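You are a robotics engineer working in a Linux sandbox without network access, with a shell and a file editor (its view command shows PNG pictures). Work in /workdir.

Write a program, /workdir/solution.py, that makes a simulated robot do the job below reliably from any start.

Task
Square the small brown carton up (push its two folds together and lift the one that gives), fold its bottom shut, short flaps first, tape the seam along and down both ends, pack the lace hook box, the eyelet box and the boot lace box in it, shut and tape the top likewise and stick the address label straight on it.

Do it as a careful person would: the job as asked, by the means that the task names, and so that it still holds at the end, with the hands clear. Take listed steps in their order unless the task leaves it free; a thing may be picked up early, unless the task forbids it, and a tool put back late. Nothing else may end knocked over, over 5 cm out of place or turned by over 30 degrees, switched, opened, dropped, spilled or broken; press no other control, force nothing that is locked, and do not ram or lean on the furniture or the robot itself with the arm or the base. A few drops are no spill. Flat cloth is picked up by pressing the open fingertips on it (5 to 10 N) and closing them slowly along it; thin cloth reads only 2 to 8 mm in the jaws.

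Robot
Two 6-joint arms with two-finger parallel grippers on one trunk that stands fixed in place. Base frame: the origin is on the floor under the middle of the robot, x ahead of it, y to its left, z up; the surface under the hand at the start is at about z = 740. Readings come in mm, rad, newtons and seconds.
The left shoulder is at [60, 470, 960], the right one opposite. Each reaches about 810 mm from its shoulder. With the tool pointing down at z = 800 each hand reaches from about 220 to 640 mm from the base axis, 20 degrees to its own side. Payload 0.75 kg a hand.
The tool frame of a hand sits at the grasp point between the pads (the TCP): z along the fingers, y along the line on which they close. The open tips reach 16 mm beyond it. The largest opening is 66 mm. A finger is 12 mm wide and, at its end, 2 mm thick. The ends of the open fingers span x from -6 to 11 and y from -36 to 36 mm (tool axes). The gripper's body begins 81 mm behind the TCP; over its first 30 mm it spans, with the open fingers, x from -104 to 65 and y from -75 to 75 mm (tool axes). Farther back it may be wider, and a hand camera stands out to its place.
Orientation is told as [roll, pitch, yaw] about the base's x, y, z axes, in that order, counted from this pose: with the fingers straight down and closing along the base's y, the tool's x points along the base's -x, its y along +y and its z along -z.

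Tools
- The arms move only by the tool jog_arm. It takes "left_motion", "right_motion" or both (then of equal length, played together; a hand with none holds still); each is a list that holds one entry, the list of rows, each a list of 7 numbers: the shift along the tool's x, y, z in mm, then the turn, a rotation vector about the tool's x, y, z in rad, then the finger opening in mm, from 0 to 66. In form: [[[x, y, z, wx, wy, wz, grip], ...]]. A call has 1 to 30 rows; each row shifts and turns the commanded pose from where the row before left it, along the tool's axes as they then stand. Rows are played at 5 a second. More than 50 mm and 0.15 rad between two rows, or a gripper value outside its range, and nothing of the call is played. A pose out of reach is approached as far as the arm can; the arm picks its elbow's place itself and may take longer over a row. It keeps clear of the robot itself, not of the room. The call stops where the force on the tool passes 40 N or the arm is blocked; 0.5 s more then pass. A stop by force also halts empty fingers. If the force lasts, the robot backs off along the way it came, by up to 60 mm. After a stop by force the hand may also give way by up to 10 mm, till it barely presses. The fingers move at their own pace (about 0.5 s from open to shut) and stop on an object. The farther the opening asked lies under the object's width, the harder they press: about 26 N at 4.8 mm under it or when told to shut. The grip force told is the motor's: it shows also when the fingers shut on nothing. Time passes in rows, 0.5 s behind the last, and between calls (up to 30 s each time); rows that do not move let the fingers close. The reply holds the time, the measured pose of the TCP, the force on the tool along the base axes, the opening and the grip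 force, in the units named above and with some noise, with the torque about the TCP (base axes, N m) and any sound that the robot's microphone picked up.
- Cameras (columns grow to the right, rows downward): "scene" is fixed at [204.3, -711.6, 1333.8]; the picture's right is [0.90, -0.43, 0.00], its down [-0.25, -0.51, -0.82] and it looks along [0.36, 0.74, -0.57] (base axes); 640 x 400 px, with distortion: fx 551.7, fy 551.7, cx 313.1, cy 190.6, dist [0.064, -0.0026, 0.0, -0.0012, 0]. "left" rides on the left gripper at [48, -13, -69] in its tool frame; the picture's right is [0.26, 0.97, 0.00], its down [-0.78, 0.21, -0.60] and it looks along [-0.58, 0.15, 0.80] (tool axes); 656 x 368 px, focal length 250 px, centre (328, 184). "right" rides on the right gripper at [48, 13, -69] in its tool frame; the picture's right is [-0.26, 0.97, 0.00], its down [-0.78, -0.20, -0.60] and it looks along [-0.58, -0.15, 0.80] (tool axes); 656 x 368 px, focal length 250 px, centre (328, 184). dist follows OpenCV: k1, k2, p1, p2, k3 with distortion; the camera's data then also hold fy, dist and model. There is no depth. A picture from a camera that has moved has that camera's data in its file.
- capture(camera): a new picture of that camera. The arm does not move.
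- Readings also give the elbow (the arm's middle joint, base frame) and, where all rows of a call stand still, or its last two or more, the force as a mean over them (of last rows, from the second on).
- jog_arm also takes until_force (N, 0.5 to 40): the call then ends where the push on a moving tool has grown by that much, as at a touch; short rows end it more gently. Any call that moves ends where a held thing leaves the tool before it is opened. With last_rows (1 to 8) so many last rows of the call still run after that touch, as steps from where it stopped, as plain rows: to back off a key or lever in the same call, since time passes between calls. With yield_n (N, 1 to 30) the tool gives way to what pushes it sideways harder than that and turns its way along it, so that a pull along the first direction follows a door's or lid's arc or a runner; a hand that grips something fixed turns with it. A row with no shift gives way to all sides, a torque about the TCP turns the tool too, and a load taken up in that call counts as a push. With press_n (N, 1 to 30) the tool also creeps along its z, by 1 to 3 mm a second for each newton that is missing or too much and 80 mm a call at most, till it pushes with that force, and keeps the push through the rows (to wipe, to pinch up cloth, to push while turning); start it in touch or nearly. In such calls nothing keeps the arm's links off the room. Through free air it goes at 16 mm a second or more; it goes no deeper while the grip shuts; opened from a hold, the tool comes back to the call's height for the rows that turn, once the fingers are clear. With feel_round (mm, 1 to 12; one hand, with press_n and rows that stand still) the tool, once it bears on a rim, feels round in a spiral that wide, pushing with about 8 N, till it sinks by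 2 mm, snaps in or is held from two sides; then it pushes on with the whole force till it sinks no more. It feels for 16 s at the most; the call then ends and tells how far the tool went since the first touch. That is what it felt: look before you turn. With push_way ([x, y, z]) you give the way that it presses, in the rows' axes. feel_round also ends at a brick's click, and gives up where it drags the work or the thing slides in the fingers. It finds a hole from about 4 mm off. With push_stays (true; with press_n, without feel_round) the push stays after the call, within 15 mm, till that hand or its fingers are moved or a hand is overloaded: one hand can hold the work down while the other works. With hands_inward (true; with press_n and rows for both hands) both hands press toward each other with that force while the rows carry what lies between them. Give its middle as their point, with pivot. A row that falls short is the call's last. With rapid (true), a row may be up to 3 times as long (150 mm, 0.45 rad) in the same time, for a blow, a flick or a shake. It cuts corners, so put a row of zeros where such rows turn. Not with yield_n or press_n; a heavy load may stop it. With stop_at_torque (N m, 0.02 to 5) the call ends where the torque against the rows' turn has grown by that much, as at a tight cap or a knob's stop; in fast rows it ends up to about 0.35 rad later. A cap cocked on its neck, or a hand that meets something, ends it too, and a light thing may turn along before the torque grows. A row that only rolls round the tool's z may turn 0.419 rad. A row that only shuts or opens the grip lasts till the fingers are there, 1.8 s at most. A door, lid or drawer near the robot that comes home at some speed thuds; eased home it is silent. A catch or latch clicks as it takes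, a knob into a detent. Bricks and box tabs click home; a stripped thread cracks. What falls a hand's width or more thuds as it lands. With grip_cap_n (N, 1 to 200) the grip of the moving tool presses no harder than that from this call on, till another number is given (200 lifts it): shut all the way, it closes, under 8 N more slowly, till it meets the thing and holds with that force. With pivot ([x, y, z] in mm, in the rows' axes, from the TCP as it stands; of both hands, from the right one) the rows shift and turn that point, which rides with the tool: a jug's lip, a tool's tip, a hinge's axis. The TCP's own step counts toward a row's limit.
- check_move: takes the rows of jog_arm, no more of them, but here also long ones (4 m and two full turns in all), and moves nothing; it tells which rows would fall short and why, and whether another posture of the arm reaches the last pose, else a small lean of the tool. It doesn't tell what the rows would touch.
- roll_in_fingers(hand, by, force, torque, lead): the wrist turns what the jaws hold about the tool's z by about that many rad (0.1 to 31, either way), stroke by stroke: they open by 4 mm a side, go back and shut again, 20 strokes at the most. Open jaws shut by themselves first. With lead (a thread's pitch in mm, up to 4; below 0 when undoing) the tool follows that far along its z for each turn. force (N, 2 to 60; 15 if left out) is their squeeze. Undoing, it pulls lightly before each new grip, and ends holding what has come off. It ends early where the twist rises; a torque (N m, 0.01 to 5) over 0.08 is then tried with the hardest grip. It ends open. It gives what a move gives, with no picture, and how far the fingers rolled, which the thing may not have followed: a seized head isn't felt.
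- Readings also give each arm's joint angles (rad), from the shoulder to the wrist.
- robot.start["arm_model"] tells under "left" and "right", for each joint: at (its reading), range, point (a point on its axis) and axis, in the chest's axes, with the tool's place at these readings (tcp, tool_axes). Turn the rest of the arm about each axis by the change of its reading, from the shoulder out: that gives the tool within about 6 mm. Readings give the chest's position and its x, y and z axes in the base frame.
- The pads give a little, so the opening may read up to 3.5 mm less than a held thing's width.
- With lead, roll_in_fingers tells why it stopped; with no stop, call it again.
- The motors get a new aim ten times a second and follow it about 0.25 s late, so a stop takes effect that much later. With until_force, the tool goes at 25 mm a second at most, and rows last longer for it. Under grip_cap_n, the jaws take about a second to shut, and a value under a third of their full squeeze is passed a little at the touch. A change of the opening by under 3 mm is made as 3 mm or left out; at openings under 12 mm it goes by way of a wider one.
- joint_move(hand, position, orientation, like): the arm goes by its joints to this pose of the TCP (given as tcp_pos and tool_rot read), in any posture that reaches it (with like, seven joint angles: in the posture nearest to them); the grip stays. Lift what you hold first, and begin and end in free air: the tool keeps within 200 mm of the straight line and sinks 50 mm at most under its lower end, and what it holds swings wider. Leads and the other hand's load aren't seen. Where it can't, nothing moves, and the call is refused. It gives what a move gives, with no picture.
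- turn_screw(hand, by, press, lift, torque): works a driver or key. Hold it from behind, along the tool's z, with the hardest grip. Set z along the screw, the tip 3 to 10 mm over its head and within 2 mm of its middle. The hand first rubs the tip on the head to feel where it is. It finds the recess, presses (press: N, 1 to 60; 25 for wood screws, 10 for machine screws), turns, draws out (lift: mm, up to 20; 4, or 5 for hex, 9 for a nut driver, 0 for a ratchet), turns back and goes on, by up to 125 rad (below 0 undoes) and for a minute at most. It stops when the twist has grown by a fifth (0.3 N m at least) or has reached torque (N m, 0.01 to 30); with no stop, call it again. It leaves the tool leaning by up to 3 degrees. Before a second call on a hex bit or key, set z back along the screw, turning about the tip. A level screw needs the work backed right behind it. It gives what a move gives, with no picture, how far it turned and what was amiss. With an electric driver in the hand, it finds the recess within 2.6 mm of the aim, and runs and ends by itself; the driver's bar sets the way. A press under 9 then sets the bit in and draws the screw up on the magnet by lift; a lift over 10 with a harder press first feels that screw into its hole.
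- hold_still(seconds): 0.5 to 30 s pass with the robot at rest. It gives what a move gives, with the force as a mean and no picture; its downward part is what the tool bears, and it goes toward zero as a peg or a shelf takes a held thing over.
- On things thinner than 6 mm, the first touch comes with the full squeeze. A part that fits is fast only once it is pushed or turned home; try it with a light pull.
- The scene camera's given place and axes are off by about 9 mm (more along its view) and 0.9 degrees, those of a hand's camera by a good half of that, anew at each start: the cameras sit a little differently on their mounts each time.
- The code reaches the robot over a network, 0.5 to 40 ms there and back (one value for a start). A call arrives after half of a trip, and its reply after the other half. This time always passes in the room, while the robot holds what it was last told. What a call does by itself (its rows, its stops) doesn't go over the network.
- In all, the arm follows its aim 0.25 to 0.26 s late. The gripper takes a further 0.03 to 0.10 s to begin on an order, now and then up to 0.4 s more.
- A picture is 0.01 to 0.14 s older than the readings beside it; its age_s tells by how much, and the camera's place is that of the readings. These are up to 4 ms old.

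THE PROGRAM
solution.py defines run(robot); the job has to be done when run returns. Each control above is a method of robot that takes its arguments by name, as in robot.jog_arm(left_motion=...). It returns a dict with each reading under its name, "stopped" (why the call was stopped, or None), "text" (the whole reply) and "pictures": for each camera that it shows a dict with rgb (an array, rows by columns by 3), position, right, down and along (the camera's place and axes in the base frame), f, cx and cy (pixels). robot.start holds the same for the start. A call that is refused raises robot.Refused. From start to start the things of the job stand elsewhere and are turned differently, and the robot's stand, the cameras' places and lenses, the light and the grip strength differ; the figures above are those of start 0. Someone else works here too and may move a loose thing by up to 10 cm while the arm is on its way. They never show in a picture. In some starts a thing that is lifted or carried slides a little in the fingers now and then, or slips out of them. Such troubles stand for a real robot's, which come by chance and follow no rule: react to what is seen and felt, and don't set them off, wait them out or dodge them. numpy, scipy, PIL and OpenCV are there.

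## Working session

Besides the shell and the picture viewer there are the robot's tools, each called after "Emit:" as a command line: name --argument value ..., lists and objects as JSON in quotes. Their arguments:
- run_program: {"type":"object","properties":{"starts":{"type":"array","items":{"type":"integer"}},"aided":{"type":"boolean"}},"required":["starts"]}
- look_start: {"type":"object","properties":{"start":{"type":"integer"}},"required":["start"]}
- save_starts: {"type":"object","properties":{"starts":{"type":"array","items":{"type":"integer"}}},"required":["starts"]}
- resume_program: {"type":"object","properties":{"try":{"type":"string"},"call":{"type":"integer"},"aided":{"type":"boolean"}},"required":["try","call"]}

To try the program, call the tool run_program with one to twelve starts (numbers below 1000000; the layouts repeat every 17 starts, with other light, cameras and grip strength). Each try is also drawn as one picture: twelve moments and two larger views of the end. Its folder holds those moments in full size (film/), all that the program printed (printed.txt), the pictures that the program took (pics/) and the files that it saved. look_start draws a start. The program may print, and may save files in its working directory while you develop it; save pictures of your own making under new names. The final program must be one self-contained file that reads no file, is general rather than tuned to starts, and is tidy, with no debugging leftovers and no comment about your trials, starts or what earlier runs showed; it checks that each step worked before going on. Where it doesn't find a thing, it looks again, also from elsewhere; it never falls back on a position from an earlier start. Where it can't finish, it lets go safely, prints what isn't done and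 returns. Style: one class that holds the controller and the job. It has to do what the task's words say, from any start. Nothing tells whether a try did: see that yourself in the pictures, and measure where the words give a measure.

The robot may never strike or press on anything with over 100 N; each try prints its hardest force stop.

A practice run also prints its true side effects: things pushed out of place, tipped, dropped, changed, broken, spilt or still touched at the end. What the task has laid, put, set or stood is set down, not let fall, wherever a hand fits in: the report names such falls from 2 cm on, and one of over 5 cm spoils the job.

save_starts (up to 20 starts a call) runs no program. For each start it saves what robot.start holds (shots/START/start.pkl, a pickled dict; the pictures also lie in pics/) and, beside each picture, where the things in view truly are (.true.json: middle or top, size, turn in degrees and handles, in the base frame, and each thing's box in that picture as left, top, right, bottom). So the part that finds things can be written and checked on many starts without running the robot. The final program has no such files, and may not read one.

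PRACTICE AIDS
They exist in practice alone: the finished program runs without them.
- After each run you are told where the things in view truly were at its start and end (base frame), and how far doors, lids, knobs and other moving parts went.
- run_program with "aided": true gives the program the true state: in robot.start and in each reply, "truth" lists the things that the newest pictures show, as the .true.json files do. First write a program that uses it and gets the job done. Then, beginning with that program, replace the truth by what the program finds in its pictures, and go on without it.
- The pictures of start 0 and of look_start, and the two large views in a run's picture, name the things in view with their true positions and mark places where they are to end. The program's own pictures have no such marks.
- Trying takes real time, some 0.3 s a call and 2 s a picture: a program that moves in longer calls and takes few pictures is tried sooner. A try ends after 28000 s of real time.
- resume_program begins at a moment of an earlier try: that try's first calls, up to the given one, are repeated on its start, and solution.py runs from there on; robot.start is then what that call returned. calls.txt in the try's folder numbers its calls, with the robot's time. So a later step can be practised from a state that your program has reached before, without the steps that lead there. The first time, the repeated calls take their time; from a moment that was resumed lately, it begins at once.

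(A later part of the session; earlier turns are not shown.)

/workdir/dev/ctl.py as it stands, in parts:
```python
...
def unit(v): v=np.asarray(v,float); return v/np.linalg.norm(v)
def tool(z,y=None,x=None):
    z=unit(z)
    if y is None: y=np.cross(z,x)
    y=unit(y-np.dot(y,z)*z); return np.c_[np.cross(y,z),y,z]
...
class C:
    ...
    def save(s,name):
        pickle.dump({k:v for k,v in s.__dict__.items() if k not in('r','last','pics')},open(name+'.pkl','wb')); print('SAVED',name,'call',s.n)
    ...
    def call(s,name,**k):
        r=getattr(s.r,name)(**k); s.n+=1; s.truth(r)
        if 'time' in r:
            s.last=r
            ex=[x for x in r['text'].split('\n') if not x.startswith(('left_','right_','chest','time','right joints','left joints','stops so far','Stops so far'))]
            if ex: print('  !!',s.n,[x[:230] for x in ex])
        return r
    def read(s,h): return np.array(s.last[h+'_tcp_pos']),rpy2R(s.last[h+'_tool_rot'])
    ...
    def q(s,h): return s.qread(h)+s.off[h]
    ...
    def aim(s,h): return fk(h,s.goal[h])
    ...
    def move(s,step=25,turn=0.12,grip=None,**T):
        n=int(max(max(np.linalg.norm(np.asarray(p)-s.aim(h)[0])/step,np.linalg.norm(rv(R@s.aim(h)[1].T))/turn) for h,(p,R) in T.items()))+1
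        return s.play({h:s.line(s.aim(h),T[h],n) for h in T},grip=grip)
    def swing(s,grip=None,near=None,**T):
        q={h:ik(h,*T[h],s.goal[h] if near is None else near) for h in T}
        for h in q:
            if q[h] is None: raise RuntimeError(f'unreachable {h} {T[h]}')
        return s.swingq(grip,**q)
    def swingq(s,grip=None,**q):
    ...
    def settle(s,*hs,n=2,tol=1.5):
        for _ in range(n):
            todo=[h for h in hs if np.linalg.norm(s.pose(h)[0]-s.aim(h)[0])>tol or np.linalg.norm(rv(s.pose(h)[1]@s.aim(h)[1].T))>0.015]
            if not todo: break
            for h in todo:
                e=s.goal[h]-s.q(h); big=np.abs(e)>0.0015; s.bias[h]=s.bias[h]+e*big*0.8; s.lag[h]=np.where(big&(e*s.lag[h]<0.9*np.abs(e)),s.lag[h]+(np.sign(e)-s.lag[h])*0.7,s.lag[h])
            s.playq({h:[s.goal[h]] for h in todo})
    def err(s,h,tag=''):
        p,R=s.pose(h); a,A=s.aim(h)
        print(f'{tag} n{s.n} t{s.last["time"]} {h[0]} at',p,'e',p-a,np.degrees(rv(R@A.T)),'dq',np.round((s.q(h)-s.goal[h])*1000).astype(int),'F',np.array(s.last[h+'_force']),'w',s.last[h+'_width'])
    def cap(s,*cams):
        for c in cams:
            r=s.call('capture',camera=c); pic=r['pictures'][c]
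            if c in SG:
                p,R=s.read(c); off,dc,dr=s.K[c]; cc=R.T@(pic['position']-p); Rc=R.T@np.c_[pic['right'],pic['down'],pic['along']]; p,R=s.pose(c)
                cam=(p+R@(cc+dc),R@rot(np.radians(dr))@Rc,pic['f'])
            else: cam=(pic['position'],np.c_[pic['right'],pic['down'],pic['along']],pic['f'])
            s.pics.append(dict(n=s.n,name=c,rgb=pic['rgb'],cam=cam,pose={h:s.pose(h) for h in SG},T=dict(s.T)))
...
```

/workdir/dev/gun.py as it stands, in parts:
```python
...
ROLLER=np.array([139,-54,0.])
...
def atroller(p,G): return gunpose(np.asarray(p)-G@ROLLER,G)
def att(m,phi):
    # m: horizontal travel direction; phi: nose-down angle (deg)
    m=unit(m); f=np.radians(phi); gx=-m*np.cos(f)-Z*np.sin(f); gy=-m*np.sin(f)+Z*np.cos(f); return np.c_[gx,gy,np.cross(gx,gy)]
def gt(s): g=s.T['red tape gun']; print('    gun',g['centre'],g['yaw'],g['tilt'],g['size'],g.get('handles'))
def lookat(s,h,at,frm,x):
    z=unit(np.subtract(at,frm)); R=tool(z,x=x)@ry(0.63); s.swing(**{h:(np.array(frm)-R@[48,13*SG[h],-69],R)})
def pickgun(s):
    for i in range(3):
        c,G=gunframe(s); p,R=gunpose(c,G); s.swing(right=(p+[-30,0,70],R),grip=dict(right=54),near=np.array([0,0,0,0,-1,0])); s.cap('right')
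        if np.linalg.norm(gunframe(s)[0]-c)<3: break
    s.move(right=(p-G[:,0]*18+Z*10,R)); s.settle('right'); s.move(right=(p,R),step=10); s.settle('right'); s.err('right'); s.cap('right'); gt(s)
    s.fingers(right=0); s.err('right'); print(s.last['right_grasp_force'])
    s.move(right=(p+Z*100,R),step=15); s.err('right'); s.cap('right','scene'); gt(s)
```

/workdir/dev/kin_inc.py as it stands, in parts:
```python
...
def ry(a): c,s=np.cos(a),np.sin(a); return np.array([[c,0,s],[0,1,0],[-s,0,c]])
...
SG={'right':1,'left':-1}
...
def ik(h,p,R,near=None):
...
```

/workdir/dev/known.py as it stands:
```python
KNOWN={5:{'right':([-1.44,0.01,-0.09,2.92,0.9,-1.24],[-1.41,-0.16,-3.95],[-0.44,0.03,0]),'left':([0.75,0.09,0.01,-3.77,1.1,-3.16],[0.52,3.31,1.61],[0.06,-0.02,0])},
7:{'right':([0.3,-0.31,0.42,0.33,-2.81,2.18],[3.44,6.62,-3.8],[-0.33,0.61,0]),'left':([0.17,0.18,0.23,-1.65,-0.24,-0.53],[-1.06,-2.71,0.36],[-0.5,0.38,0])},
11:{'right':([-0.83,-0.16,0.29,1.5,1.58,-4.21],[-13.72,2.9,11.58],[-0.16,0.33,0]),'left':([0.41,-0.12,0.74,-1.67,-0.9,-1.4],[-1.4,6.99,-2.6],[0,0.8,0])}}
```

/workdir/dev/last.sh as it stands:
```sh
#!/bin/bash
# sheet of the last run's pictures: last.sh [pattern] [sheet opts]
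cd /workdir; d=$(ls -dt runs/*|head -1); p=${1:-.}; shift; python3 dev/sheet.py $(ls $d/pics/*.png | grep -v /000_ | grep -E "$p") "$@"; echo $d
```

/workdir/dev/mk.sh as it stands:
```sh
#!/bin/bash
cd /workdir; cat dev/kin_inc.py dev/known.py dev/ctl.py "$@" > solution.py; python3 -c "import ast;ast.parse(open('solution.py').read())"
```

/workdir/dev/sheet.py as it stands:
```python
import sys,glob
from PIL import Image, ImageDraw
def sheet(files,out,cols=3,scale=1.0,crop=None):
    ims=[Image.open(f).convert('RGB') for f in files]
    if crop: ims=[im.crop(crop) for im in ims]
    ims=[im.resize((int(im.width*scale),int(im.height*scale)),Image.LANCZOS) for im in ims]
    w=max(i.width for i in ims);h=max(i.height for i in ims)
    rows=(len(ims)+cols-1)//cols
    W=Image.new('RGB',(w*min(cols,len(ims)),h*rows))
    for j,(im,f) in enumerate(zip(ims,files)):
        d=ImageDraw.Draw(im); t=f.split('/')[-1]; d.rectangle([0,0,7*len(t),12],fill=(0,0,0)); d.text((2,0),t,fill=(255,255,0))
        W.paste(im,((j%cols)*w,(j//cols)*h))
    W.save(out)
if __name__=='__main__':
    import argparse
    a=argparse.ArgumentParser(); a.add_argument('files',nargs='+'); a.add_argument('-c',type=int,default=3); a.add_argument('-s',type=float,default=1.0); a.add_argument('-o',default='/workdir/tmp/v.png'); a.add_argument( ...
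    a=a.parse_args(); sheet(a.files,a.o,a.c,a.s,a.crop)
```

Emit:
run_program --starts '[5]' --aided true

```text
start 5: the program ran to its end; ended at 15 s after 15 calls; force stops 0; side effects: tape gun is still touched; picture: runs/012_start5/film.png
truly, at the start (base frame, mm): small brown carton middle [405.0, -157.0, 742.0], turned -93.0 degrees; lace hook box middle [316.0, 203.0, 766.0], turned -86.0 degrees; small brown carton inside top [361.0, -155.0, 813.0], turned -93.0 degrees; eyelet box middle [321.0, 117.0, 765.0], turned -86.0 degrees; boot lace box middle [327.0, 33.0, 764.0], turned -86.0 degrees; address label middle [461.0, 171.0, 815.0], turned -101.0 degrees; small brown carton back wall middle [398.0, -297.0, 751.0], turned to 178.0 degrees (shut 90.0, open 0.0); small brown carton left wall middle [407.0, -127.0, 748.0], turned to 2.0 degrees (shut 90.0, open 0.0); small brown carton left bottom flap middle [325.0, -122.0, 748.0], turned to 0.0 degrees (shut 90.0, open 0.0); small brown carton front bottom flap middle [319.0, -152.0, 742.0], turned to 0.0 degrees (shut 90.0, open 0.0); small brown carton back bottom flap middle [312.0, -292.0, 751.0], turned to 0.0 degrees (shut 90.0, open 0.0); small brown carton right wall middle [396.0, -327.0, 744.0], turned to 2.0 degrees (shut 90.0, open 0.0); small brown carton right bottom flap middle [314.0, -322.0, 744.0], turned to -0.0 degrees (shut 90.0, open 0.0); small brown carton left top flap middle [489.0, -131.0, 748.0], turned to 0.0 degrees (shut 90.0, open 0.0); small brown carton front top flap middle [492.0, -162.0, 742.0], turned to 0.0 degrees (shut 90.0, open 0.0); small brown carton back top flap middle [484.0, -301.0, 751.0], turned to 0.0 degrees (shut 90.0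, open 0.0)
truly, at the end (base frame, mm): small brown carton middle [405.0, -157.0, 742.0], turned -93.0 degrees; lace hook box middle [316.0, 203.0, 766.0], turned -86.0 degrees; small brown carton inside top [361.0, -155.0, 813.0], turned -93.0 degrees; eyelet box middle [321.0, 117.0, 765.0], turned -86.0 degrees; boot lace box middle [327.0, 33.0, 764.0], turned -86.0 degrees; address label middle [461.0, 171.0, 815.0], turned -101.0 degrees; red tape gun middle [470.0, -544.0, 859.0], turned -10.0 degrees; small brown carton right bottom flap middle [314.0, -322.0, 744.0], turned to -0.0 degrees (shut 90.0, open 0.0); small brown carton back wall middle [398.0, -297.0, 751.0], turned to 178.0 degrees (shut 90.0, open 0.0); small brown carton back top flap middle [484.0, -301.0, 751.0], turned to 0.0 degrees (shut 90.0, open 0.0); small brown carton back bottom flap middle [312.0, -292.0, 751.0], turned to 0.0 degrees (shut 90.0, open 0.0); goods board middle [321.0, 119.0, 744.0], turned -86.0 degrees; label feeder middle [486.0, 167.0, 777.0], turned -101.0 degrees; small brown carton left bottom flap middle [325.0, -122.0, 748.0], turned to 0.0 degrees (shut 90.0, open 0.0); small brown carton front top flap middle [492.0, -162.0, 742.0], turned to 0.0 degrees (shut 90.0, open 0.0); small brown carton front bottom flap middle [319.0, -152.0, 742.0], turned to 0.0 degrees (shut 90.0, open 0.0)
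truly, parts that move: small brown carton back wall turns from 90 (shut) to 0 (open) degrees: 178 at the start, 178 to 178 on the way, 178 at the end; small brown carton left wall turns from 90 (shut) to 0 (open) degrees: 2 at the start, 2 to 2 on the way, 2 at the end; small brown carton left bottom flap turns from 90 (shut) to 0 (open) degrees: 0 at the start, 0 to 0 on the way, 0 at the end; small brown carton front bottom flap turns from 90 (shut) to 0 (open) degrees: 0 at the start, 0 to 0 on the way, 0 at the end; small brown carton back bottom flap turns from 90 (shut) to 0 (open) degrees: 0 at the start, 0 to 0 on the way, 0 at the end; small brown carton right wall turns from 90 (shut) to 0 (open) degrees: 2 at the start, 2 to 2 on the way, 2 at the end; small brown carton right bottom flap turns from 90 (shut) to 0 (open) degrees: -0 at the start, -0 to -0 on the way, -0 at the end; small brown carton left top flap turns from 90 (shut) to 0 (open) degrees: 0 at the start, 0 to 0 on the way, 0 at the end
    gun [472.0, -548.0, 769.0] -10.0 0 [307.0, 125.0, 58.0] [[377.0, -549.0, 769.0]]
 n10 t11.7 r at [ 399.2 -552.8  764.9] e [ 0.1  0.1 -1.1] [-0.   0.2 -0. ] dq [ 2  3 -2  4  1 -1] F [-3.6 -1.  -7.3] w 54.0
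    gun [472.0, -548.0, 769.0] -10.0 0 [307.0, 125.0, 58.0] [[377.0, -549.0, 769.0]]
 n12 t13.3 r at [ 399.7 -552.9  765.9] e [ 0.7 -0.  -0.1] [-0.1  0.2  0.2] dq [-1 -2 -3 -3  8 -3] F [-4.4  2.6 -4.9] w 21.7
33.1
 n13 t15.2 r at [ 396.4 -550.6  857.9] e [-2.6  2.3 -8.1] [-0.   1.4  0.8] dq [  0  21   2 -14   1  -3] F [  3.4  -1.  -15.9] w 21.7
    gun [470.0, -544.0, 859.0] -10.0 2 [307.0, 125.0, 58.0] [[375.0, -545.0, 863.0]]
SAVED a call 15
ERR jump right [ 399.  -552.9  986. ] [-0.3 -0.4  2.6 -1.1 -0.1  1. ] [-0.3 -0.4  2.5 -2.1 -0.1  2.1]
```

```bash
cd /workdir; cat > dev/e4.py <<'E'
def job(robot,box):
    s=C(robot,state='/workdir/runs/012_start5/a.pkl'); box.append(s)
    G=att([-1,-0.3,0],70); q=ik('right',*atroller([520,-420,830],G)); q0=s.goal['right']; s.swingq(right=np.r_[q0[0],q[1:3],q0[3],-0.3,q0[5]]); s.swingq(right=q)
    s.move(right=atroller([520,-420,810],G)); s.err('right'); s.settle('right'); s.err('right'); s.cap('scene','right'); gt(s); print('expect',np.array([520,-420,810])-G@ROLLER)
    lookat(s,'left',[480,-440,780],[400,-100,850],[0,0,-1]); s.err('left'); s.cap('left'); s.save('b')
    for z in (770,755,748,740):
        s.move(right=atroller([520,-420,z],G),step=8); s.err('right',z)
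    s.cap('left','scene'); gt(s)
    for d in (20,40,80,120):
        s.move(right=atroller([520-d,-420-.3*d,740],G),step=8); s.err('right',d); s.cap('left','scene'); gt(s)
    s.save('c')
E
dev/mk.sh dev/gun.py dev/e4.py; tail -3 runs/012_start5/calls.txt | cut -c1-200
```

```text
13 15.2 s jog_arm
14 15.2 s capture
15 15.2 s capture
```

Emit:
resume_program --try "012_start5" --call 15 --aided true

```text
start 5: the program ran to its end; ended at 27 s after 7 calls; force stops 0; side effects: tape gun is still touched; picture: runs/013_start5/film.png
truly, at the start (base frame, mm): small brown carton middle [405.0, -157.0, 742.0], turned -93.0 degrees; lace hook box middle [316.0, 203.0, 766.0], turned -86.0 degrees; small brown carton inside top [361.0, -155.0, 813.0], turned -93.0 degrees; eyelet box middle [321.0, 117.0, 765.0], turned -86.0 degrees; boot lace box middle [327.0, 33.0, 764.0], turned -86.0 degrees; address label middle [461.0, 171.0, 815.0], turned -101.0 degrees; small brown carton back wall middle [398.0, -297.0, 751.0], turned to 178.0 degrees (shut 90.0, open 0.0); small brown carton left wall middle [407.0, -127.0, 748.0], turned to 2.0 degrees (shut 90.0, open 0.0); small brown carton left bottom flap middle [325.0, -122.0, 748.0], turned to 0.0 degrees (shut 90.0, open 0.0); small brown carton front bottom flap middle [319.0, -152.0, 742.0], turned to 0.0 degrees (shut 90.0, open 0.0); small brown carton back bottom flap middle [312.0, -292.0, 751.0], turned to 0.0 degrees (shut 90.0, open 0.0); small brown carton right wall middle [396.0, -327.0, 744.0], turned to 2.0 degrees (shut 90.0, open 0.0); small brown carton right bottom flap middle [314.0, -322.0, 744.0], turned to -0.0 degrees (shut 90.0, open 0.0); small brown carton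 left top flap middle [489.0, -131.0, 748.0], turned to 0.0 degrees (shut 90.0, open 0.0); small brown carton front top flap middle [492.0, -162.0, 742.0], turned to 0.0 degrees (shut 90.0, open 0.0); small brown carton back top flap middle [484.0, -301.0, 751.0], turned to 0.0 degrees (shut 90.0, open 0.0)
truly, at the end (base frame, mm): small brown carton middle [405.0, -157.0, 742.0], turned -93.0 degrees; lace hook box middle [316.0, 203.0, 766.0], turned -86.0 degrees; small brown carton inside top [361.0, -155.0, 813.0], turned -93.0 degrees; eyelet box middle [321.0, 117.0, 765.0], turned -86.0 degrees; boot lace box middle [327.0, 33.0, 764.0], turned -86.0 degrees; address label middle [461.0, 171.0, 815.0], turned -101.0 degrees; red tape gun middle [523.0, -416.0, 962.0], turned 25.0 degrees; small brown carton right top flap middle [479.0, -331.0, 744.0], turned to -0.0 degrees (shut 90.0, open 0.0); small brown carton back top flap middle [484.0, -301.0, 751.0], turned to 0.0 degrees (shut 90.0, open 0.0); small brown carton right wall middle [396.0, -327.0, 744.0], turned to 2.0 degrees (shut 90.0, open 0.0); small brown carton back wall middle [398.0, -297.0, 751.0], turned to 178.0 degrees (shut 90.0, open 0.0); goods board middle [321.0, 119.0, 744.0], turned -86.0 degrees; small brown carton right bottom flap middle [314.0, -322.0, 744.0], turned to -0.0 degrees (shut 90.0, open 0.0); small brown carton back bottom flap middle [312.0, -292.0, 751.0], turned to 0.0 degrees (shut 90.0, open 0.0); label feeder middle [486.0, 167.0, 777.0], turned -101.0 degrees; small brown carton front top flap middle [492.0, -162.0, 742.0], turned to 0.0 degrees (shut 90.0, open 0.0)
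truly, parts that move: small brown carton back wall turns from 90 (shut) to 0 (open) degrees: 178 at the start, 178 to 178 on the way, 178 at the end; small brown carton left wall turns from 90 (shut) to 0 (open) degrees: 2 at the start, 2 to 2 on the way, 2 at the end; small brown carton left bottom flap turns from 90 (shut) to 0 (open) degrees: 0 at the start, 0 to 0 on the way, 0 at the end; small brown carton front bottom flap turns from 90 (shut) to 0 (open) degrees: 0 at the start, 0 to 0 on the way, 0 at the end; small brown carton back bottom flap turns from 90 (shut) to 0 (open) degrees: 0 at the start, 0 to 0 on the way, 0 at the end; small brown carton right wall turns from 90 (shut) to 0 (open) degrees: 2 at the start, 2 to 2 on the way, 2 at the end; small brown carton right bottom flap turns from 90 (shut) to 0 (open) degrees: -0 at the start, -0 to -0 on the way, -0 at the end; small brown carton left top flap turns from 90 (shut) to 0 (open) degrees: 0 at the start, 0 to 0 on the way, 0 at the end
 n18 t25.5 r at [ 492.4 -442.8 1003.4] e [  9.2 -14.9 -16.4] [-1.   1.  -1.8] dq [-23  45 -16 -18 -20   1] F [ 0.2 -0.1  0.3] w 21.7
 n20 t26.9 r at [ 483.  -428.1 1020.7] e [-0.2 -0.2  0.8] [0.1 0.3 0. ] dq [-1  2 -5  0  7  4] F [13.1 -1.4 -4.4] w 21.7
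    gun [523.0, -416.0, 962.0] 25.0 92 [307.0, 125.0, 58.0] [[479.0, -435.0, 1044.0]]
expect [ 523.1 -419.1  959.1]
ERR unreachable left (array([ 431.4, -176.9,  831.7]), array([[-0.2,  1. ,  0.2],
       [ 0.7,  0.2, -0.7],
       [-0.7,  0. , -0.7]]))
```

```bash
cd /workdir; python3 - <<'E'
s=open('dev/gun.py').read()
a=s.index('def lookat'); b=s.index('def pickgun')
s=s[:a]+"""def lookat(s,h,at,frm,x=(0,0,-1),up=0.25):
    z=unit(np.subtract(at,frm)); R=tool(z,x=x)@ry(0.63-up)
    for back in range(0,400,10):
        p=np.array(frm)-back*z-R@[48,13*SG[h],-69]; q=ik(h,p,R,s.goal[h])
        if q is not None and q[2]>0.6: break
    s.swing(**{h:(p,R)})
"""+s[b:]
open('dev/gun.py','w').write(s)
E
sed -i 's/\[400,-100,850\],\[0,0,-1\]/[400,-150,860]/' dev/e4.py; dev/mk.sh dev/gun.py dev/e4.py
```

```text
(no output)
```

Emit:
resume_program --try "012_start5" --call 15 --aided true

```text
start 5: the program ran to its end; ended at 40 s after 27 calls; force stops 0; side effects: tape gun is still touched; picture: runs/014_start5/film.png
truly, at the start (base frame, mm): small brown carton middle [405.0, -157.0, 742.0], turned -93.0 degrees; lace hook box middle [316.0, 203.0, 766.0], turned -86.0 degrees; small brown carton inside top [361.0, -155.0, 813.0], turned -93.0 degrees; eyelet box middle [321.0, 117.0, 765.0], turned -86.0 degrees; boot lace box middle [327.0, 33.0, 764.0], turned -86.0 degrees; address label middle [461.0, 171.0, 815.0], turned -101.0 degrees; small brown carton back wall middle [398.0, -297.0, 751.0], turned to 178.0 degrees (shut 90.0, open 0.0); small brown carton left wall middle [407.0, -127.0, 748.0], turned to 2.0 degrees (shut 90.0, open 0.0); small brown carton left bottom flap middle [325.0, -122.0, 748.0], turned to 0.0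 degrees (shut 90.0, open 0.0); small brown carton front bottom flap middle [319.0, -152.0, 742.0], turned to 0.0 degrees (shut 90.0, open 0.0); small brown carton back bottom flap middle [312.0, -292.0, 751.0], turned to 0.0 degrees (shut 90.0, open 0.0); small brown carton right wall middle [396.0, -327.0, 744.0], turned to 2.0 degrees (shut 90.0, open 0.0); small brown carton right bottom flap middle [314.0, -322.0, 744.0], turned to -0.0 degrees (shut 90.0, open 0.0); small brown carton left top flap middle [489.0, -131.0, 748.0], turned to 0.0 degrees (shut 90.0, open 0.0); small brown carton front top flap middle [492.0, -162.0, 742.0], turned to 0.0 degrees (shut 90.0, open 0.0); small brown carton back top flap middle [484.0, -301.0, 751.0], turned to 0.0 degrees (shut 90.0, open 0.0)
truly, at the end (base frame, mm): lace hook box middle [316.0, 203.0, 766.0], turned -86.0 degrees; eyelet box middle [321.0, 117.0, 765.0], turned -86.0 degrees; boot lace box middle [327.0, 33.0, 764.0], turned -86.0 degrees; address label middle [461.0, 171.0, 815.0], turned -101.0 degrees; red tape gun middle [406.0, -451.0, 902.0], turned 22.0 degrees; small brown carton left wall middle [468.0, -135.0, 750.0], turned to 2.0 degrees (shut 90.0, open 0.0); small brown carton front bottom flap middle [381.0, -108.0, 743.0], turned to 0.0 degrees (shut 90.0, open 0.0); small brown carton left bottom flap middle [402.0, -86.0, 750.0], turned to 0.0 degrees (shut 90.0, open 0.0); small brown carton back wall middle [366.0, -271.0, 750.0], turned to 178.0 degrees (shut 90.0, open 0.0); small brown carton front top flap middle [519.0, -211.0, 743.0], turned to 0.0 degrees (shut 90.0, open 0.0); small brown carton left top flap middle [534.0, -185.0, 750.0], turned to 0.0 degrees (shut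 90.0, open 0.0); small brown carton back bottom flap middle [297.0, -220.0, 750.0], turned to 0.0 degrees (shut 90.0, open 0.0); small brown carton back top flap middle [435.0, -323.0, 750.0], turned to 0.4 degrees (shut 90.0, open 0.0); small brown carton right wall middle [348.0, -296.0, 743.0], turned to 2.0 degrees (shut 90.0, open 0.0); small brown carton right bottom flap middle [282.0, -246.0, 743.0], turned to 0.0 degrees (shut 90.0, open 0.0); small brown carton right top flap middle [414.0, -345.0, 743.0], turned to -0.0 degrees (shut 90.0, open 0.0)
truly, parts that move: small brown carton back wall turns from 90 (shut) to 0 (open) degrees: 178 at the start, 178 to 178 on the way, 178 at the end; small brown carton left wall turns from 90 (shut) to 0 (open) degrees: 2 at the start, 2 to 2 on the way, 2 at the end; small brown carton left bottom flap turns from 90 (shut) to 0 (open) degrees: 0 at the start, 0 to 0 on the way, 0 at the end; small brown carton front bottom flap turns from 90 (shut) to 0 (open) degrees: 0 at the start, 0 to 0 on the way, 0 at the end; small brown carton back bottom flap turns from 90 (shut) to 0 (open) degrees: 0 at the start, 0 to 0 on the way, 0 at the end; small brown carton right wall turns from 90 (shut) to 0 (open) degrees: 2 at the start, 2 to 2 on the way, 2 at the end; small brown carton right bottom flap turns from 90 (shut) to 0 (open) degrees: -0 at the start, -0 to -0 on the way, 0 at the end; small brown carton left top flap turns from 90 (shut) to 0 (open) degrees: 0 at the start, 0 to 0 on the way, 0 at the end
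 n18 t25.5 r at [ 492.4 -442.8 1003.4] e [  9.2 -14.9 -16.4] [-1.   1.  -1.8] dq [-23  45 -16 -18 -20   1] F [ 0.2 -0.1  0.3] w 21.7
 n20 t26.9 r at [ 483.  -428.1 1020.7] e [-0.2 -0.2  0.8] [0.1 0.3 0. ] dq [-1  2 -5  0  7  4] F [13.1 -1.4 -4.4] w 21.7
    gun [523.0, -416.0, 962.0] 25.0 92 [307.0, 125.0, 58.0] [[479.0, -435.0, 1044.0]]
expect [ 523.1 -419.1  959.1]
 n23 t30.2 l at [ 422.1 -179.9  871.2] e [0.1 1.1 1.1] [0.2 0.2 0.2] dq [ 0 -6  7 -6  1  9] F [-14.7  18.9   3.2] w 66.0
SAVED b call 24
770 n25 t31.9 r at [ 482.2 -427.7  986. ] e [-1.   0.2  6.2] [-0.2 -0.8 -0. ] dq [  0 -17   2  -1   0   2] F [ 1.2 -1.   1.1] w 21.7
755 n26 t32.9 r at [ 482.3 -427.2  971.9] e [-0.9  0.7  7.1] [-0.2 -0.8 -0.1] dq [  1 -20   3   0  -1   4] F [ 1.8 -1.   1.7] w 21.7
748 n27 t33.6 r at [ 482.8 -426.9  966. ] e [-0.4  1.   8.2] [-0.2 -0.9 -0.2] dq [  2 -22   2   1  -1   6] F [ 0.9 -1.6  1.9] w 21.7
740 n28 t34.5 r at [ 482.3 -426.1  959.9] e [-0.9  1.8 10.1] [ 0.1 -1.4 -0.1] dq [  2 -28   7   7  -2  -1] F [ 2.5 -0.6  4.5] w 21.7
    gun [524.0, -414.0, 902.0] 23.0 92 [307.0, 125.0, 58.0] [[478.0, -432.0, 984.0]]
20 n31 t35.6 r at [ 464.6 -431.3  959.9] e [ 1.4  2.6 10.1] [ 0.2 -1.8  0.3] dq [  3 -22  -1  12   0  -9] F [12.6 -2.3 -0.4] w 21.7
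    gun [507.0, -419.0, 902.0] 23.0 92 [307.0, 125.0, 58.0] [[460.0, -438.0, 983.0]]
40 n34 t36.9 r at [ 444.2 -439.3  959.5] e [1.  0.6 9.6] [ 0.1 -2.   0.1] dq [ -2 -25   2  13  -2 -15] F [12.4 -0.7 -0.9] w 21.7
    gun [487.0, -428.0, 902.0] 23.0 92 [307.0, 125.0, 58.0] [[440.0, -446.0, 983.0]]
80 n37 t38.6 r at [ 403.  -449.9  959.5] e [-0.2  2.   9.6] [-0.4 -2.1  0.9] dq [  4 -29   0   3   3 -16] F [11.8 -2.3 -0.9] w 21.7
    gun [446.0, -439.0, 902.0] 22.0 91 [307.0, 125.0, 58.0] [[398.0, -457.0, 983.0]]
120 n40 t40.4 r at [ 362.6 -462.   959.4] e [-0.6  1.9  9.5] [-0.3 -2.2  0.8] dq [  1 -32   2   7   6 -18] F [10.6 -2.9 -3. ] w 21.7
    gun [406.0, -451.0, 902.0] 22.0 91 [307.0, 125.0, 58.0] [[358.0, -469.0, 983.0]]
SAVED c call 42
```

```bash
cd /workdir; dev/last.sh 'left|scene' -c 2 -s 1
```

```text
runs/014_start5
```

View /workdir/tmp/v.png

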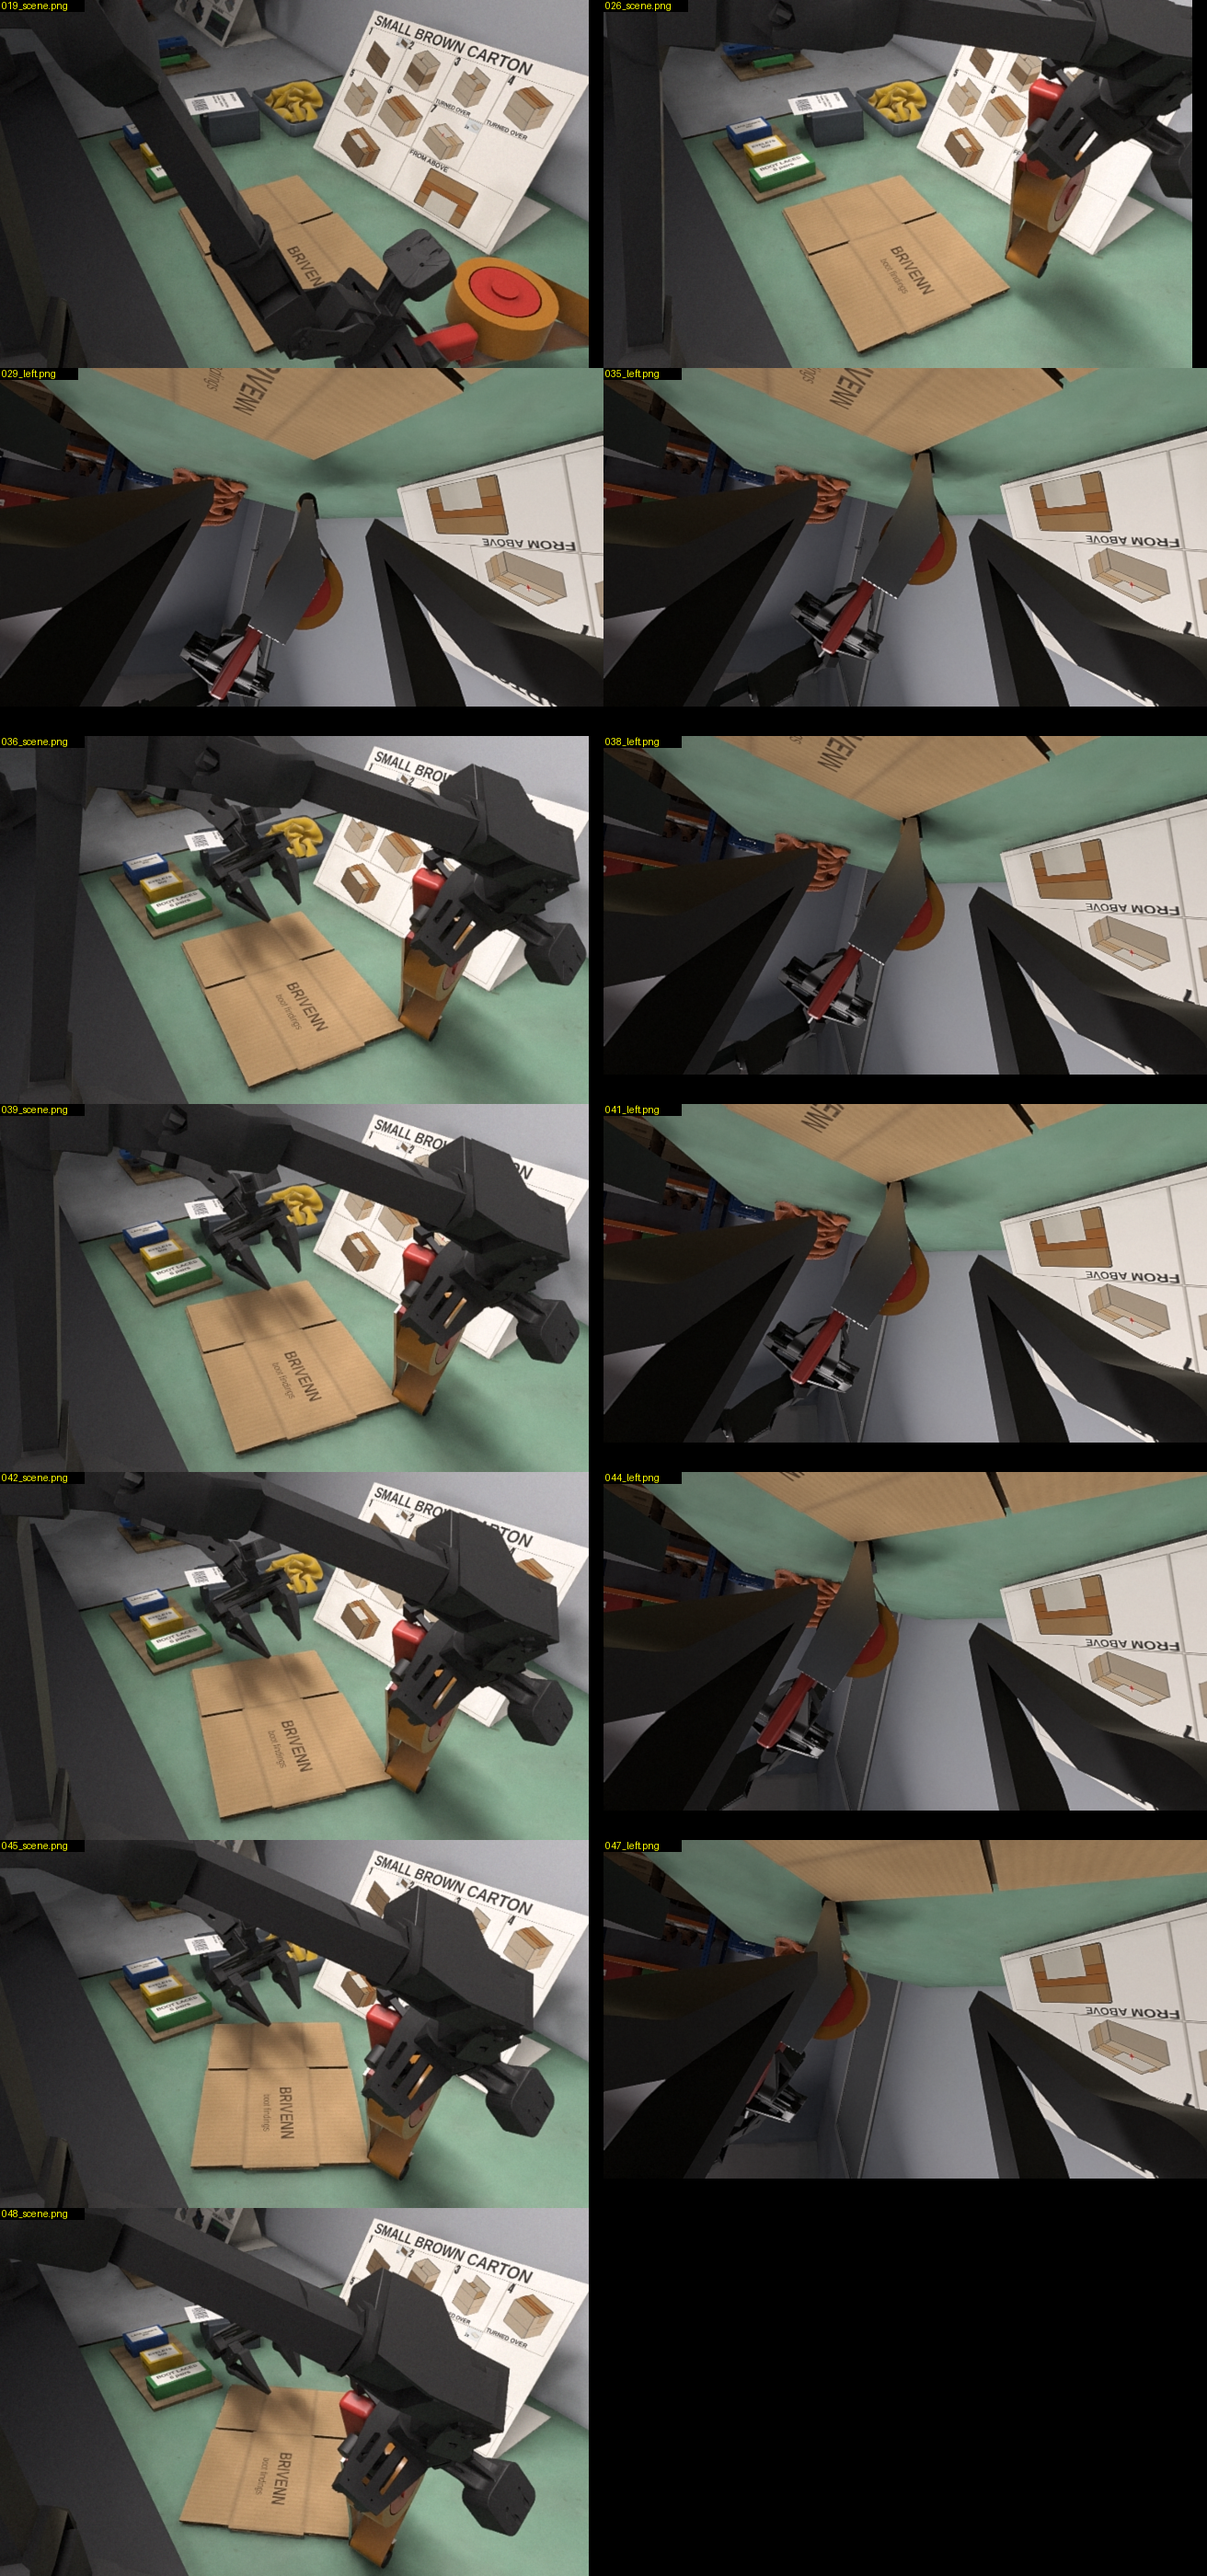

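```bash
cd /workdir
cat > dev/e4.py <<'E'
def job(robot,box):
    s=C(robot,state='/workdir/runs/014_start5/b.pkl'); box.append(s); s.bias['right']*=0.3
    G=att([-1,-0.3,0],70); R=tool([0.3,-0.6,-0.75],x=[0,0,-1])
    s.move(left=([400,-110,800],R),right=atroller([500,-280,810],G)); s.move(left=([400,-110,752],R),step=8); s.err('left')
    for z in (770,755,745):
        s.move(right=atroller([500,-280,z],G),step=8); s.err('right',z)
    s.cap('left','scene'); gt(s)
    for d in (20,60,120):
        s.move(right=atroller([500-d,-280-.3*d,745],G),step=8); s.err('right',d); s.cap('left','scene'); gt(s)
    s.save('c')
    s.move(right=atroller([350,-325,800],G),step=8); s.err('right',d); s.cap('left','scene'); gt(s)
E
dev/mk.sh dev/gun.py dev/e4.py
```

```text
(no output)
```

Emit:
resume_program --try "014_start5" --call 24 --aided true

```text
start 5: the program ran to its end; ended at 45 s after 19 calls; force stops 0; side effects: findings left is still touched; tape gun is still touched; picture: runs/015_start5/film.png
truly, at the start (base frame, mm): small brown carton middle [405.0, -157.0, 742.0], turned -93.0 degrees; lace hook box middle [316.0, 203.0, 766.0], turned -86.0 degrees; small brown carton inside top [361.0, -155.0, 813.0], turned -93.0 degrees; eyelet box middle [321.0, 117.0, 765.0], turned -86.0 degrees; boot lace box middle [327.0, 33.0, 764.0], turned -86.0 degrees; address label middle [461.0, 171.0, 815.0], turned -101.0 degrees; small brown carton back wall middle [398.0, -297.0, 751.0], turned to 178.0 degrees (shut 90.0, open 0.0); small brown carton left wall middle [407.0, -127.0, 748.0], turned to 2.0 degrees (shut 90.0, open 0.0); small brown carton left bottom flap middle [325.0, -122.0, 748.0], turned to 0.0 degrees (shut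 90.0, open 0.0); small brown carton front bottom flap middle [319.0, -152.0, 742.0], turned to 0.0 degrees (shut 90.0, open 0.0); small brown carton back bottom flap middle [312.0, -292.0, 751.0], turned to 0.0 degrees (shut 90.0, open 0.0); small brown carton right wall middle [396.0, -327.0, 744.0], turned to 2.0 degrees (shut 90.0, open 0.0); small brown carton right bottom flap middle [314.0, -322.0, 744.0], turned to -0.0 degrees (shut 90.0, open 0.0); small brown carton left top flap middle [489.0, -131.0, 748.0], turned to 0.0 degrees (shut 90.0, open 0.0); small brown carton front top flap middle [492.0, -162.0, 742.0], turned to 0.0 degrees (shut 90.0, open 0.0); small brown carton back top flap middle [484.0, -301.0, 751.0], turned to 0.0 degrees (shut 90.0, open 0.0)
truly, at the end (base frame, mm): small brown carton middle [409.0, -164.0, 742.0], turned -93.0 degrees; lace hook box middle [316.0, 203.0, 766.0], turned -86.0 degrees; small brown carton inside top [365.0, -162.0, 813.0], turned -93.0 degrees; eyelet box middle [321.0, 117.0, 765.0], turned -86.0 degrees; boot lace box middle [327.0, 33.0, 764.0], turned -86.0 degrees; address label middle [461.0, 171.0, 815.0], turned -101.0 degrees; small brown carton left wall middle [411.0, -134.0, 748.0], turned to 2.0 degrees (shut 90.0, open 0.0); small brown carton left bottom flap middle [329.0, -130.0, 748.0], turned to 0.0 degrees (shut 90.0, open 0.0); small brown carton front bottom flap middle [323.0, -159.0, 742.0], turned to 0.1 degrees (shut 90.0, open 0.0); small brown carton left top flap middle [493.0, -138.0, 748.0], turned to 0.0 degrees (shut 90.0, open 0.0); red tape gun middle [355.0, -324.0, 953.0], turned 24.0 degrees; small brown carton front top flap middle [496.0, -169.0, 742.0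], turned to 0.1 degrees (shut 90.0, open 0.0); small brown carton back wall middle [402.0, -304.0, 751.0], turned to 178.0 degrees (shut 90.0, open 0.0); small brown carton back bottom flap middle [316.0, -299.0, 750.0], turned to 0.0 degrees (shut 90.0, open 0.0); small brown carton back top flap middle [488.0, -308.0, 750.0], turned to 0.5 degrees (shut 90.0, open 0.0); small brown carton right wall middle [400.0, -334.0, 744.0], turned to 2.0 degrees (shut 90.0, open 0.0)
truly, parts that move: small brown carton back wall turns from 90 (shut) to 0 (open) degrees: 178 at the start, 178 to 178 on the way, 178 at the end; small brown carton left wall turns from 90 (shut) to 0 (open) degrees: 2 at the start, 2 to 2 on the way, 2 at the end; small brown carton left bottom flap turns from 90 (shut) to 0 (open) degrees: 0 at the start, 0 to 0 on the way, 0 at the end; small brown carton front bottom flap turns from 90 (shut) to 0 (open) degrees: 0 at the start, 0 to 0.1 on the way, 0.1 at the end; small brown carton back bottom flap turns from 90 (shut) to 0 (open) degrees: 0 at the start, 0 to 0 on the way, 0 at the end; small brown carton right wall turns from 90 (shut) to 0 (open) degrees: 2 at the start, 2 to 2 on the way, 2 at the end; small brown carton right bottom flap turns from 90 (shut) to 0 (open) degrees: -0 at the start, -0 to -0 on the way, -0 at the end; small brown carton left top flap turns from 90 (shut) to 0 (open) degrees: 0 at the start, 0 to 0 on the way, 0 at the end
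 n26 t33.9 l at [ 403.3 -116.   769.9] e [ 3.3 -6.  17.9] [-1.5 -0.6  0.1] dq [  0 -22  -9   7   3  -1] F [-11.   14.8  13.2] w 66.0
770 n27 t35.6 r at [ 464.  -289.7  980.5] e [ 0.8 -1.8  0.6] [ 0.1  0.7 -0.2] dq [-6  5 -9 -2 14 10] F [ 1.9 -1.7  0.9] w 21.7
755 n28 t36.5 r at [ 465.3 -288.1  972.1] e [ 2.1 -0.2  7.3] [ 0.6 -0.2  0. ] dq [ -5  -4 -17   4  18   6] F [-1.4 -1.2  7. ] w 21.7
745 n29 t37.4 r at [ 467.8 -286.4  970.7] e [ 4.6  1.5 15.9] [ 1.2 -1.4  0. ] dq [ -5 -15 -24  14  18   0] F [ 2.9 -2.  14.7] w 21.7
    gun [508.0, -273.0, 914.0] 25.0 93 [307.0, 125.0, 58.0] [[462.0, -293.0, 995.0]]
20 n32 t38.5 r at [ 448.  -292.3  970.4] e [ 4.8  1.6 15.6] [ 1.1 -2.3  0.4] dq [ -4 -20 -19  16   9 -16] F [10.9  2.5  6.4] w 21.7
    gun [489.0, -279.0, 914.0] 25.0 92 [307.0, 125.0, 58.0] [[442.0, -299.0, 994.0]]
60 n35 t40.3 r at [ 409.4 -304.6  970.4] e [ 6.2  1.3 15.6] [ 1.1 -2.5  0.3] dq [ -6 -20 -21  17   9 -18] F [10.4  2.   7.2] w 21.7
    gun [451.0, -292.0, 914.0] 24.0 92 [307.0, 125.0, 58.0] [[403.0, -312.0, 994.0]]
120 n38 t42.4 r at [ 348.7 -322.2  970.2] e [ 5.5  1.7 15.4] [ 1.1 -2.8  0.3] dq [ -5 -26 -18  18   9 -18] F [10.1  2.9  6. ] w 21.7
    gun [391.0, -310.0, 914.0] 24.0 92 [307.0, 125.0, 58.0] [[342.0, -330.0, 994.0]]
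SAVED c call 40
120 n41 t44.6 r at [ 315.5 -334.7 1011.7] e [ 2.3 -1.8  1.9] [-0.3  0.4  0.2] dq [ -5   9 -17 -10  14   6] F [  4.1   1.8 -10. ] w 21.7
    gun [355.0, -324.0, 953.0] 24.0 92 [307.0, 125.0, 58.0] [[311.0, -342.0, 1036.0]]
```

```bash
cd /workdir; ls $(ls -dt runs/*|head -1)/pics | grep png | tr '\n' ' '; python3 dev/sheet.py $(ls $(ls -dt runs/*|head -1)/pics/*.png | tail -8) -c 2 -s 1
```

```text
031_left.png 038_left.png 039_scene.png 041_left.png 042_scene.png 044_left.png 045_scene.png 047_left.png 048_scene.png 050_left.png 051_scene.png 
```

View /workdir/tmp/v.png

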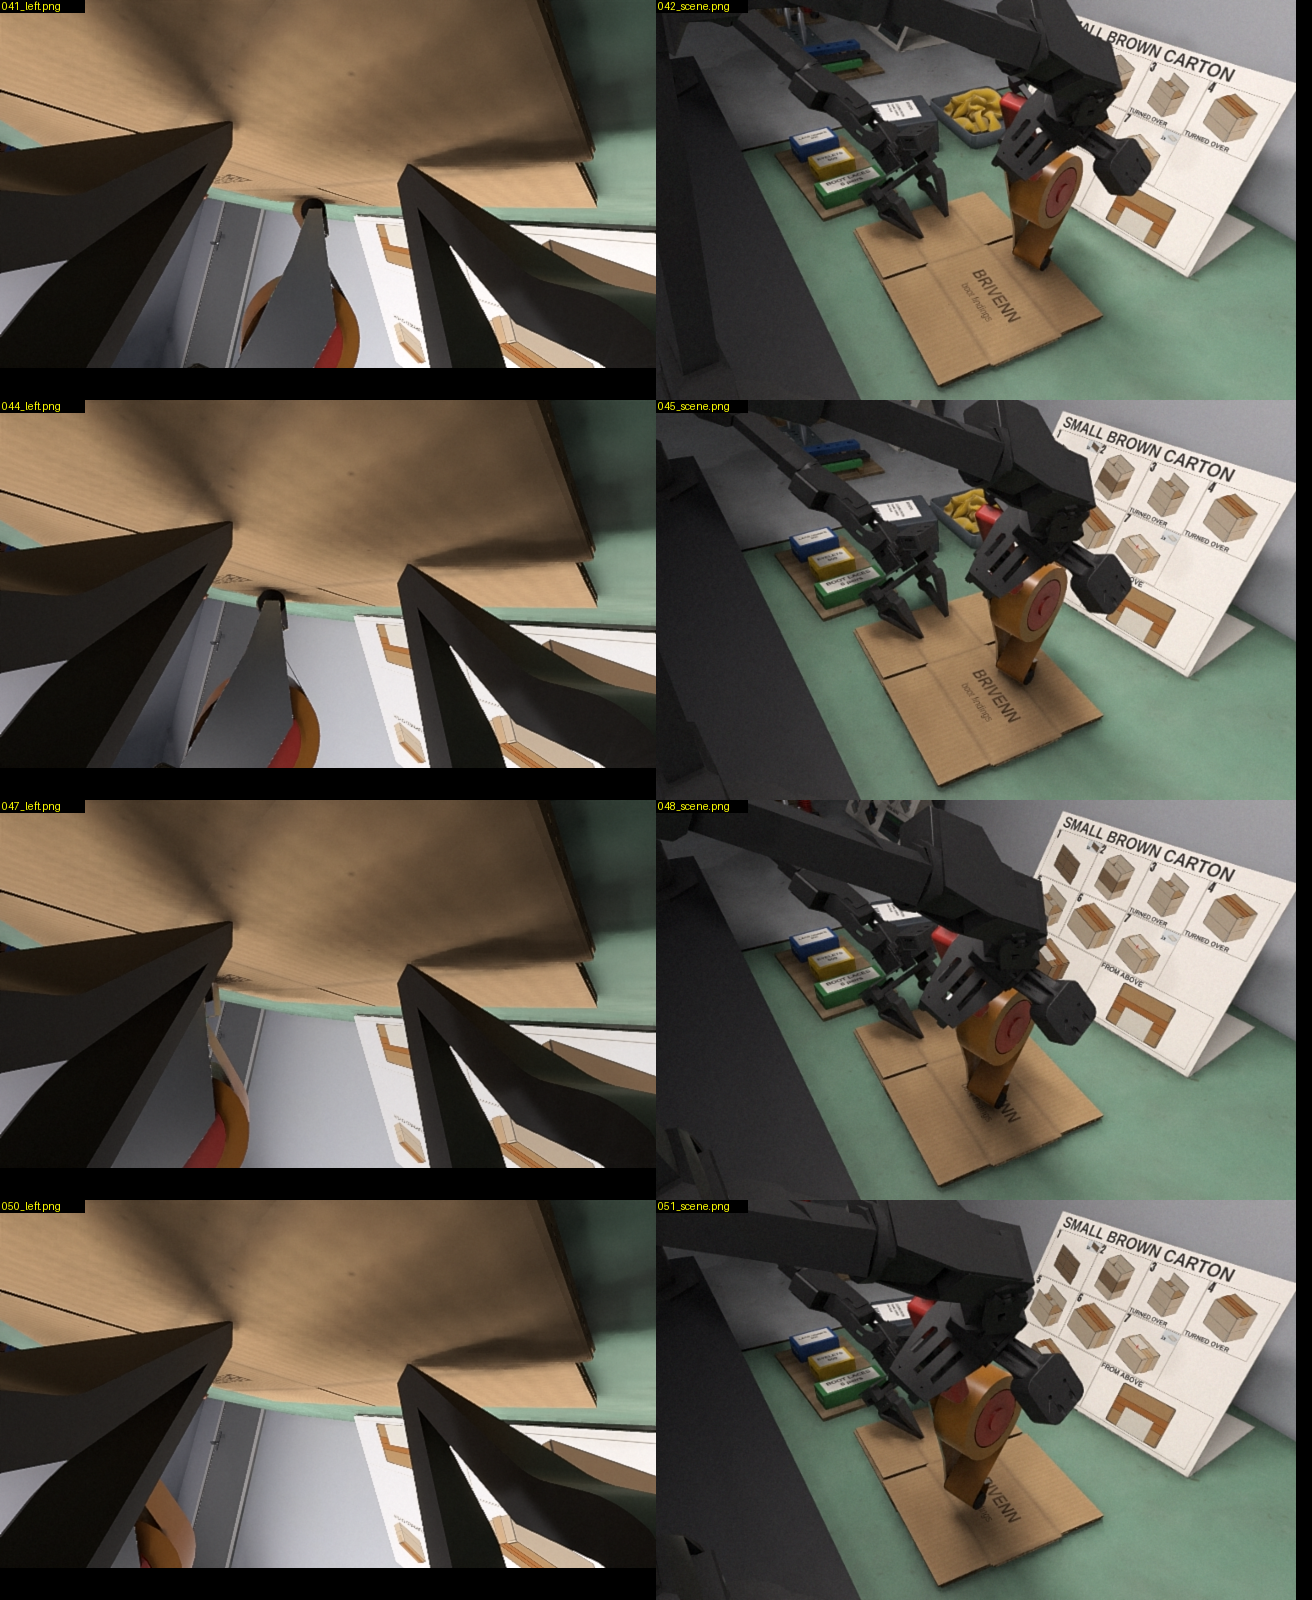

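```bash
cd /workdir; cat > dev/e4.py <<'E'
def job(robot,box):
    s=C(robot,state='/workdir/runs/015_start5/c.pkl'); box.append(s)
    for phi,z,y in ((70,730,-290),(95,740,-290),(112,740,-290),(125,740,-290),(40,740,-290)):
      try:
        m=unit([-1,0.0,0]) if phi>80 else unit([-1,-.3,0]); G=att(m,phi); x=440 if phi>80 else 490; p=np.array([x,y,0.])
        s.move(right=(s.aim('right')[0]+Z*45,s.aim('right')[1])); s.swing(right=atroller(p+Z*795,G)); s.move(right=atroller(p+Z*z,G),step=8); s.call('hold_still',seconds=1.5); s.err('right',phi)
        s.move(right=atroller(p+m*60+Z*z,G),step=6); s.cap('left','scene'); s.err('right')
      except RuntimeError as e: print(phi,e)
E
dev/mk.sh dev/gun.py dev/e4.py
```

```text
(no output)
```

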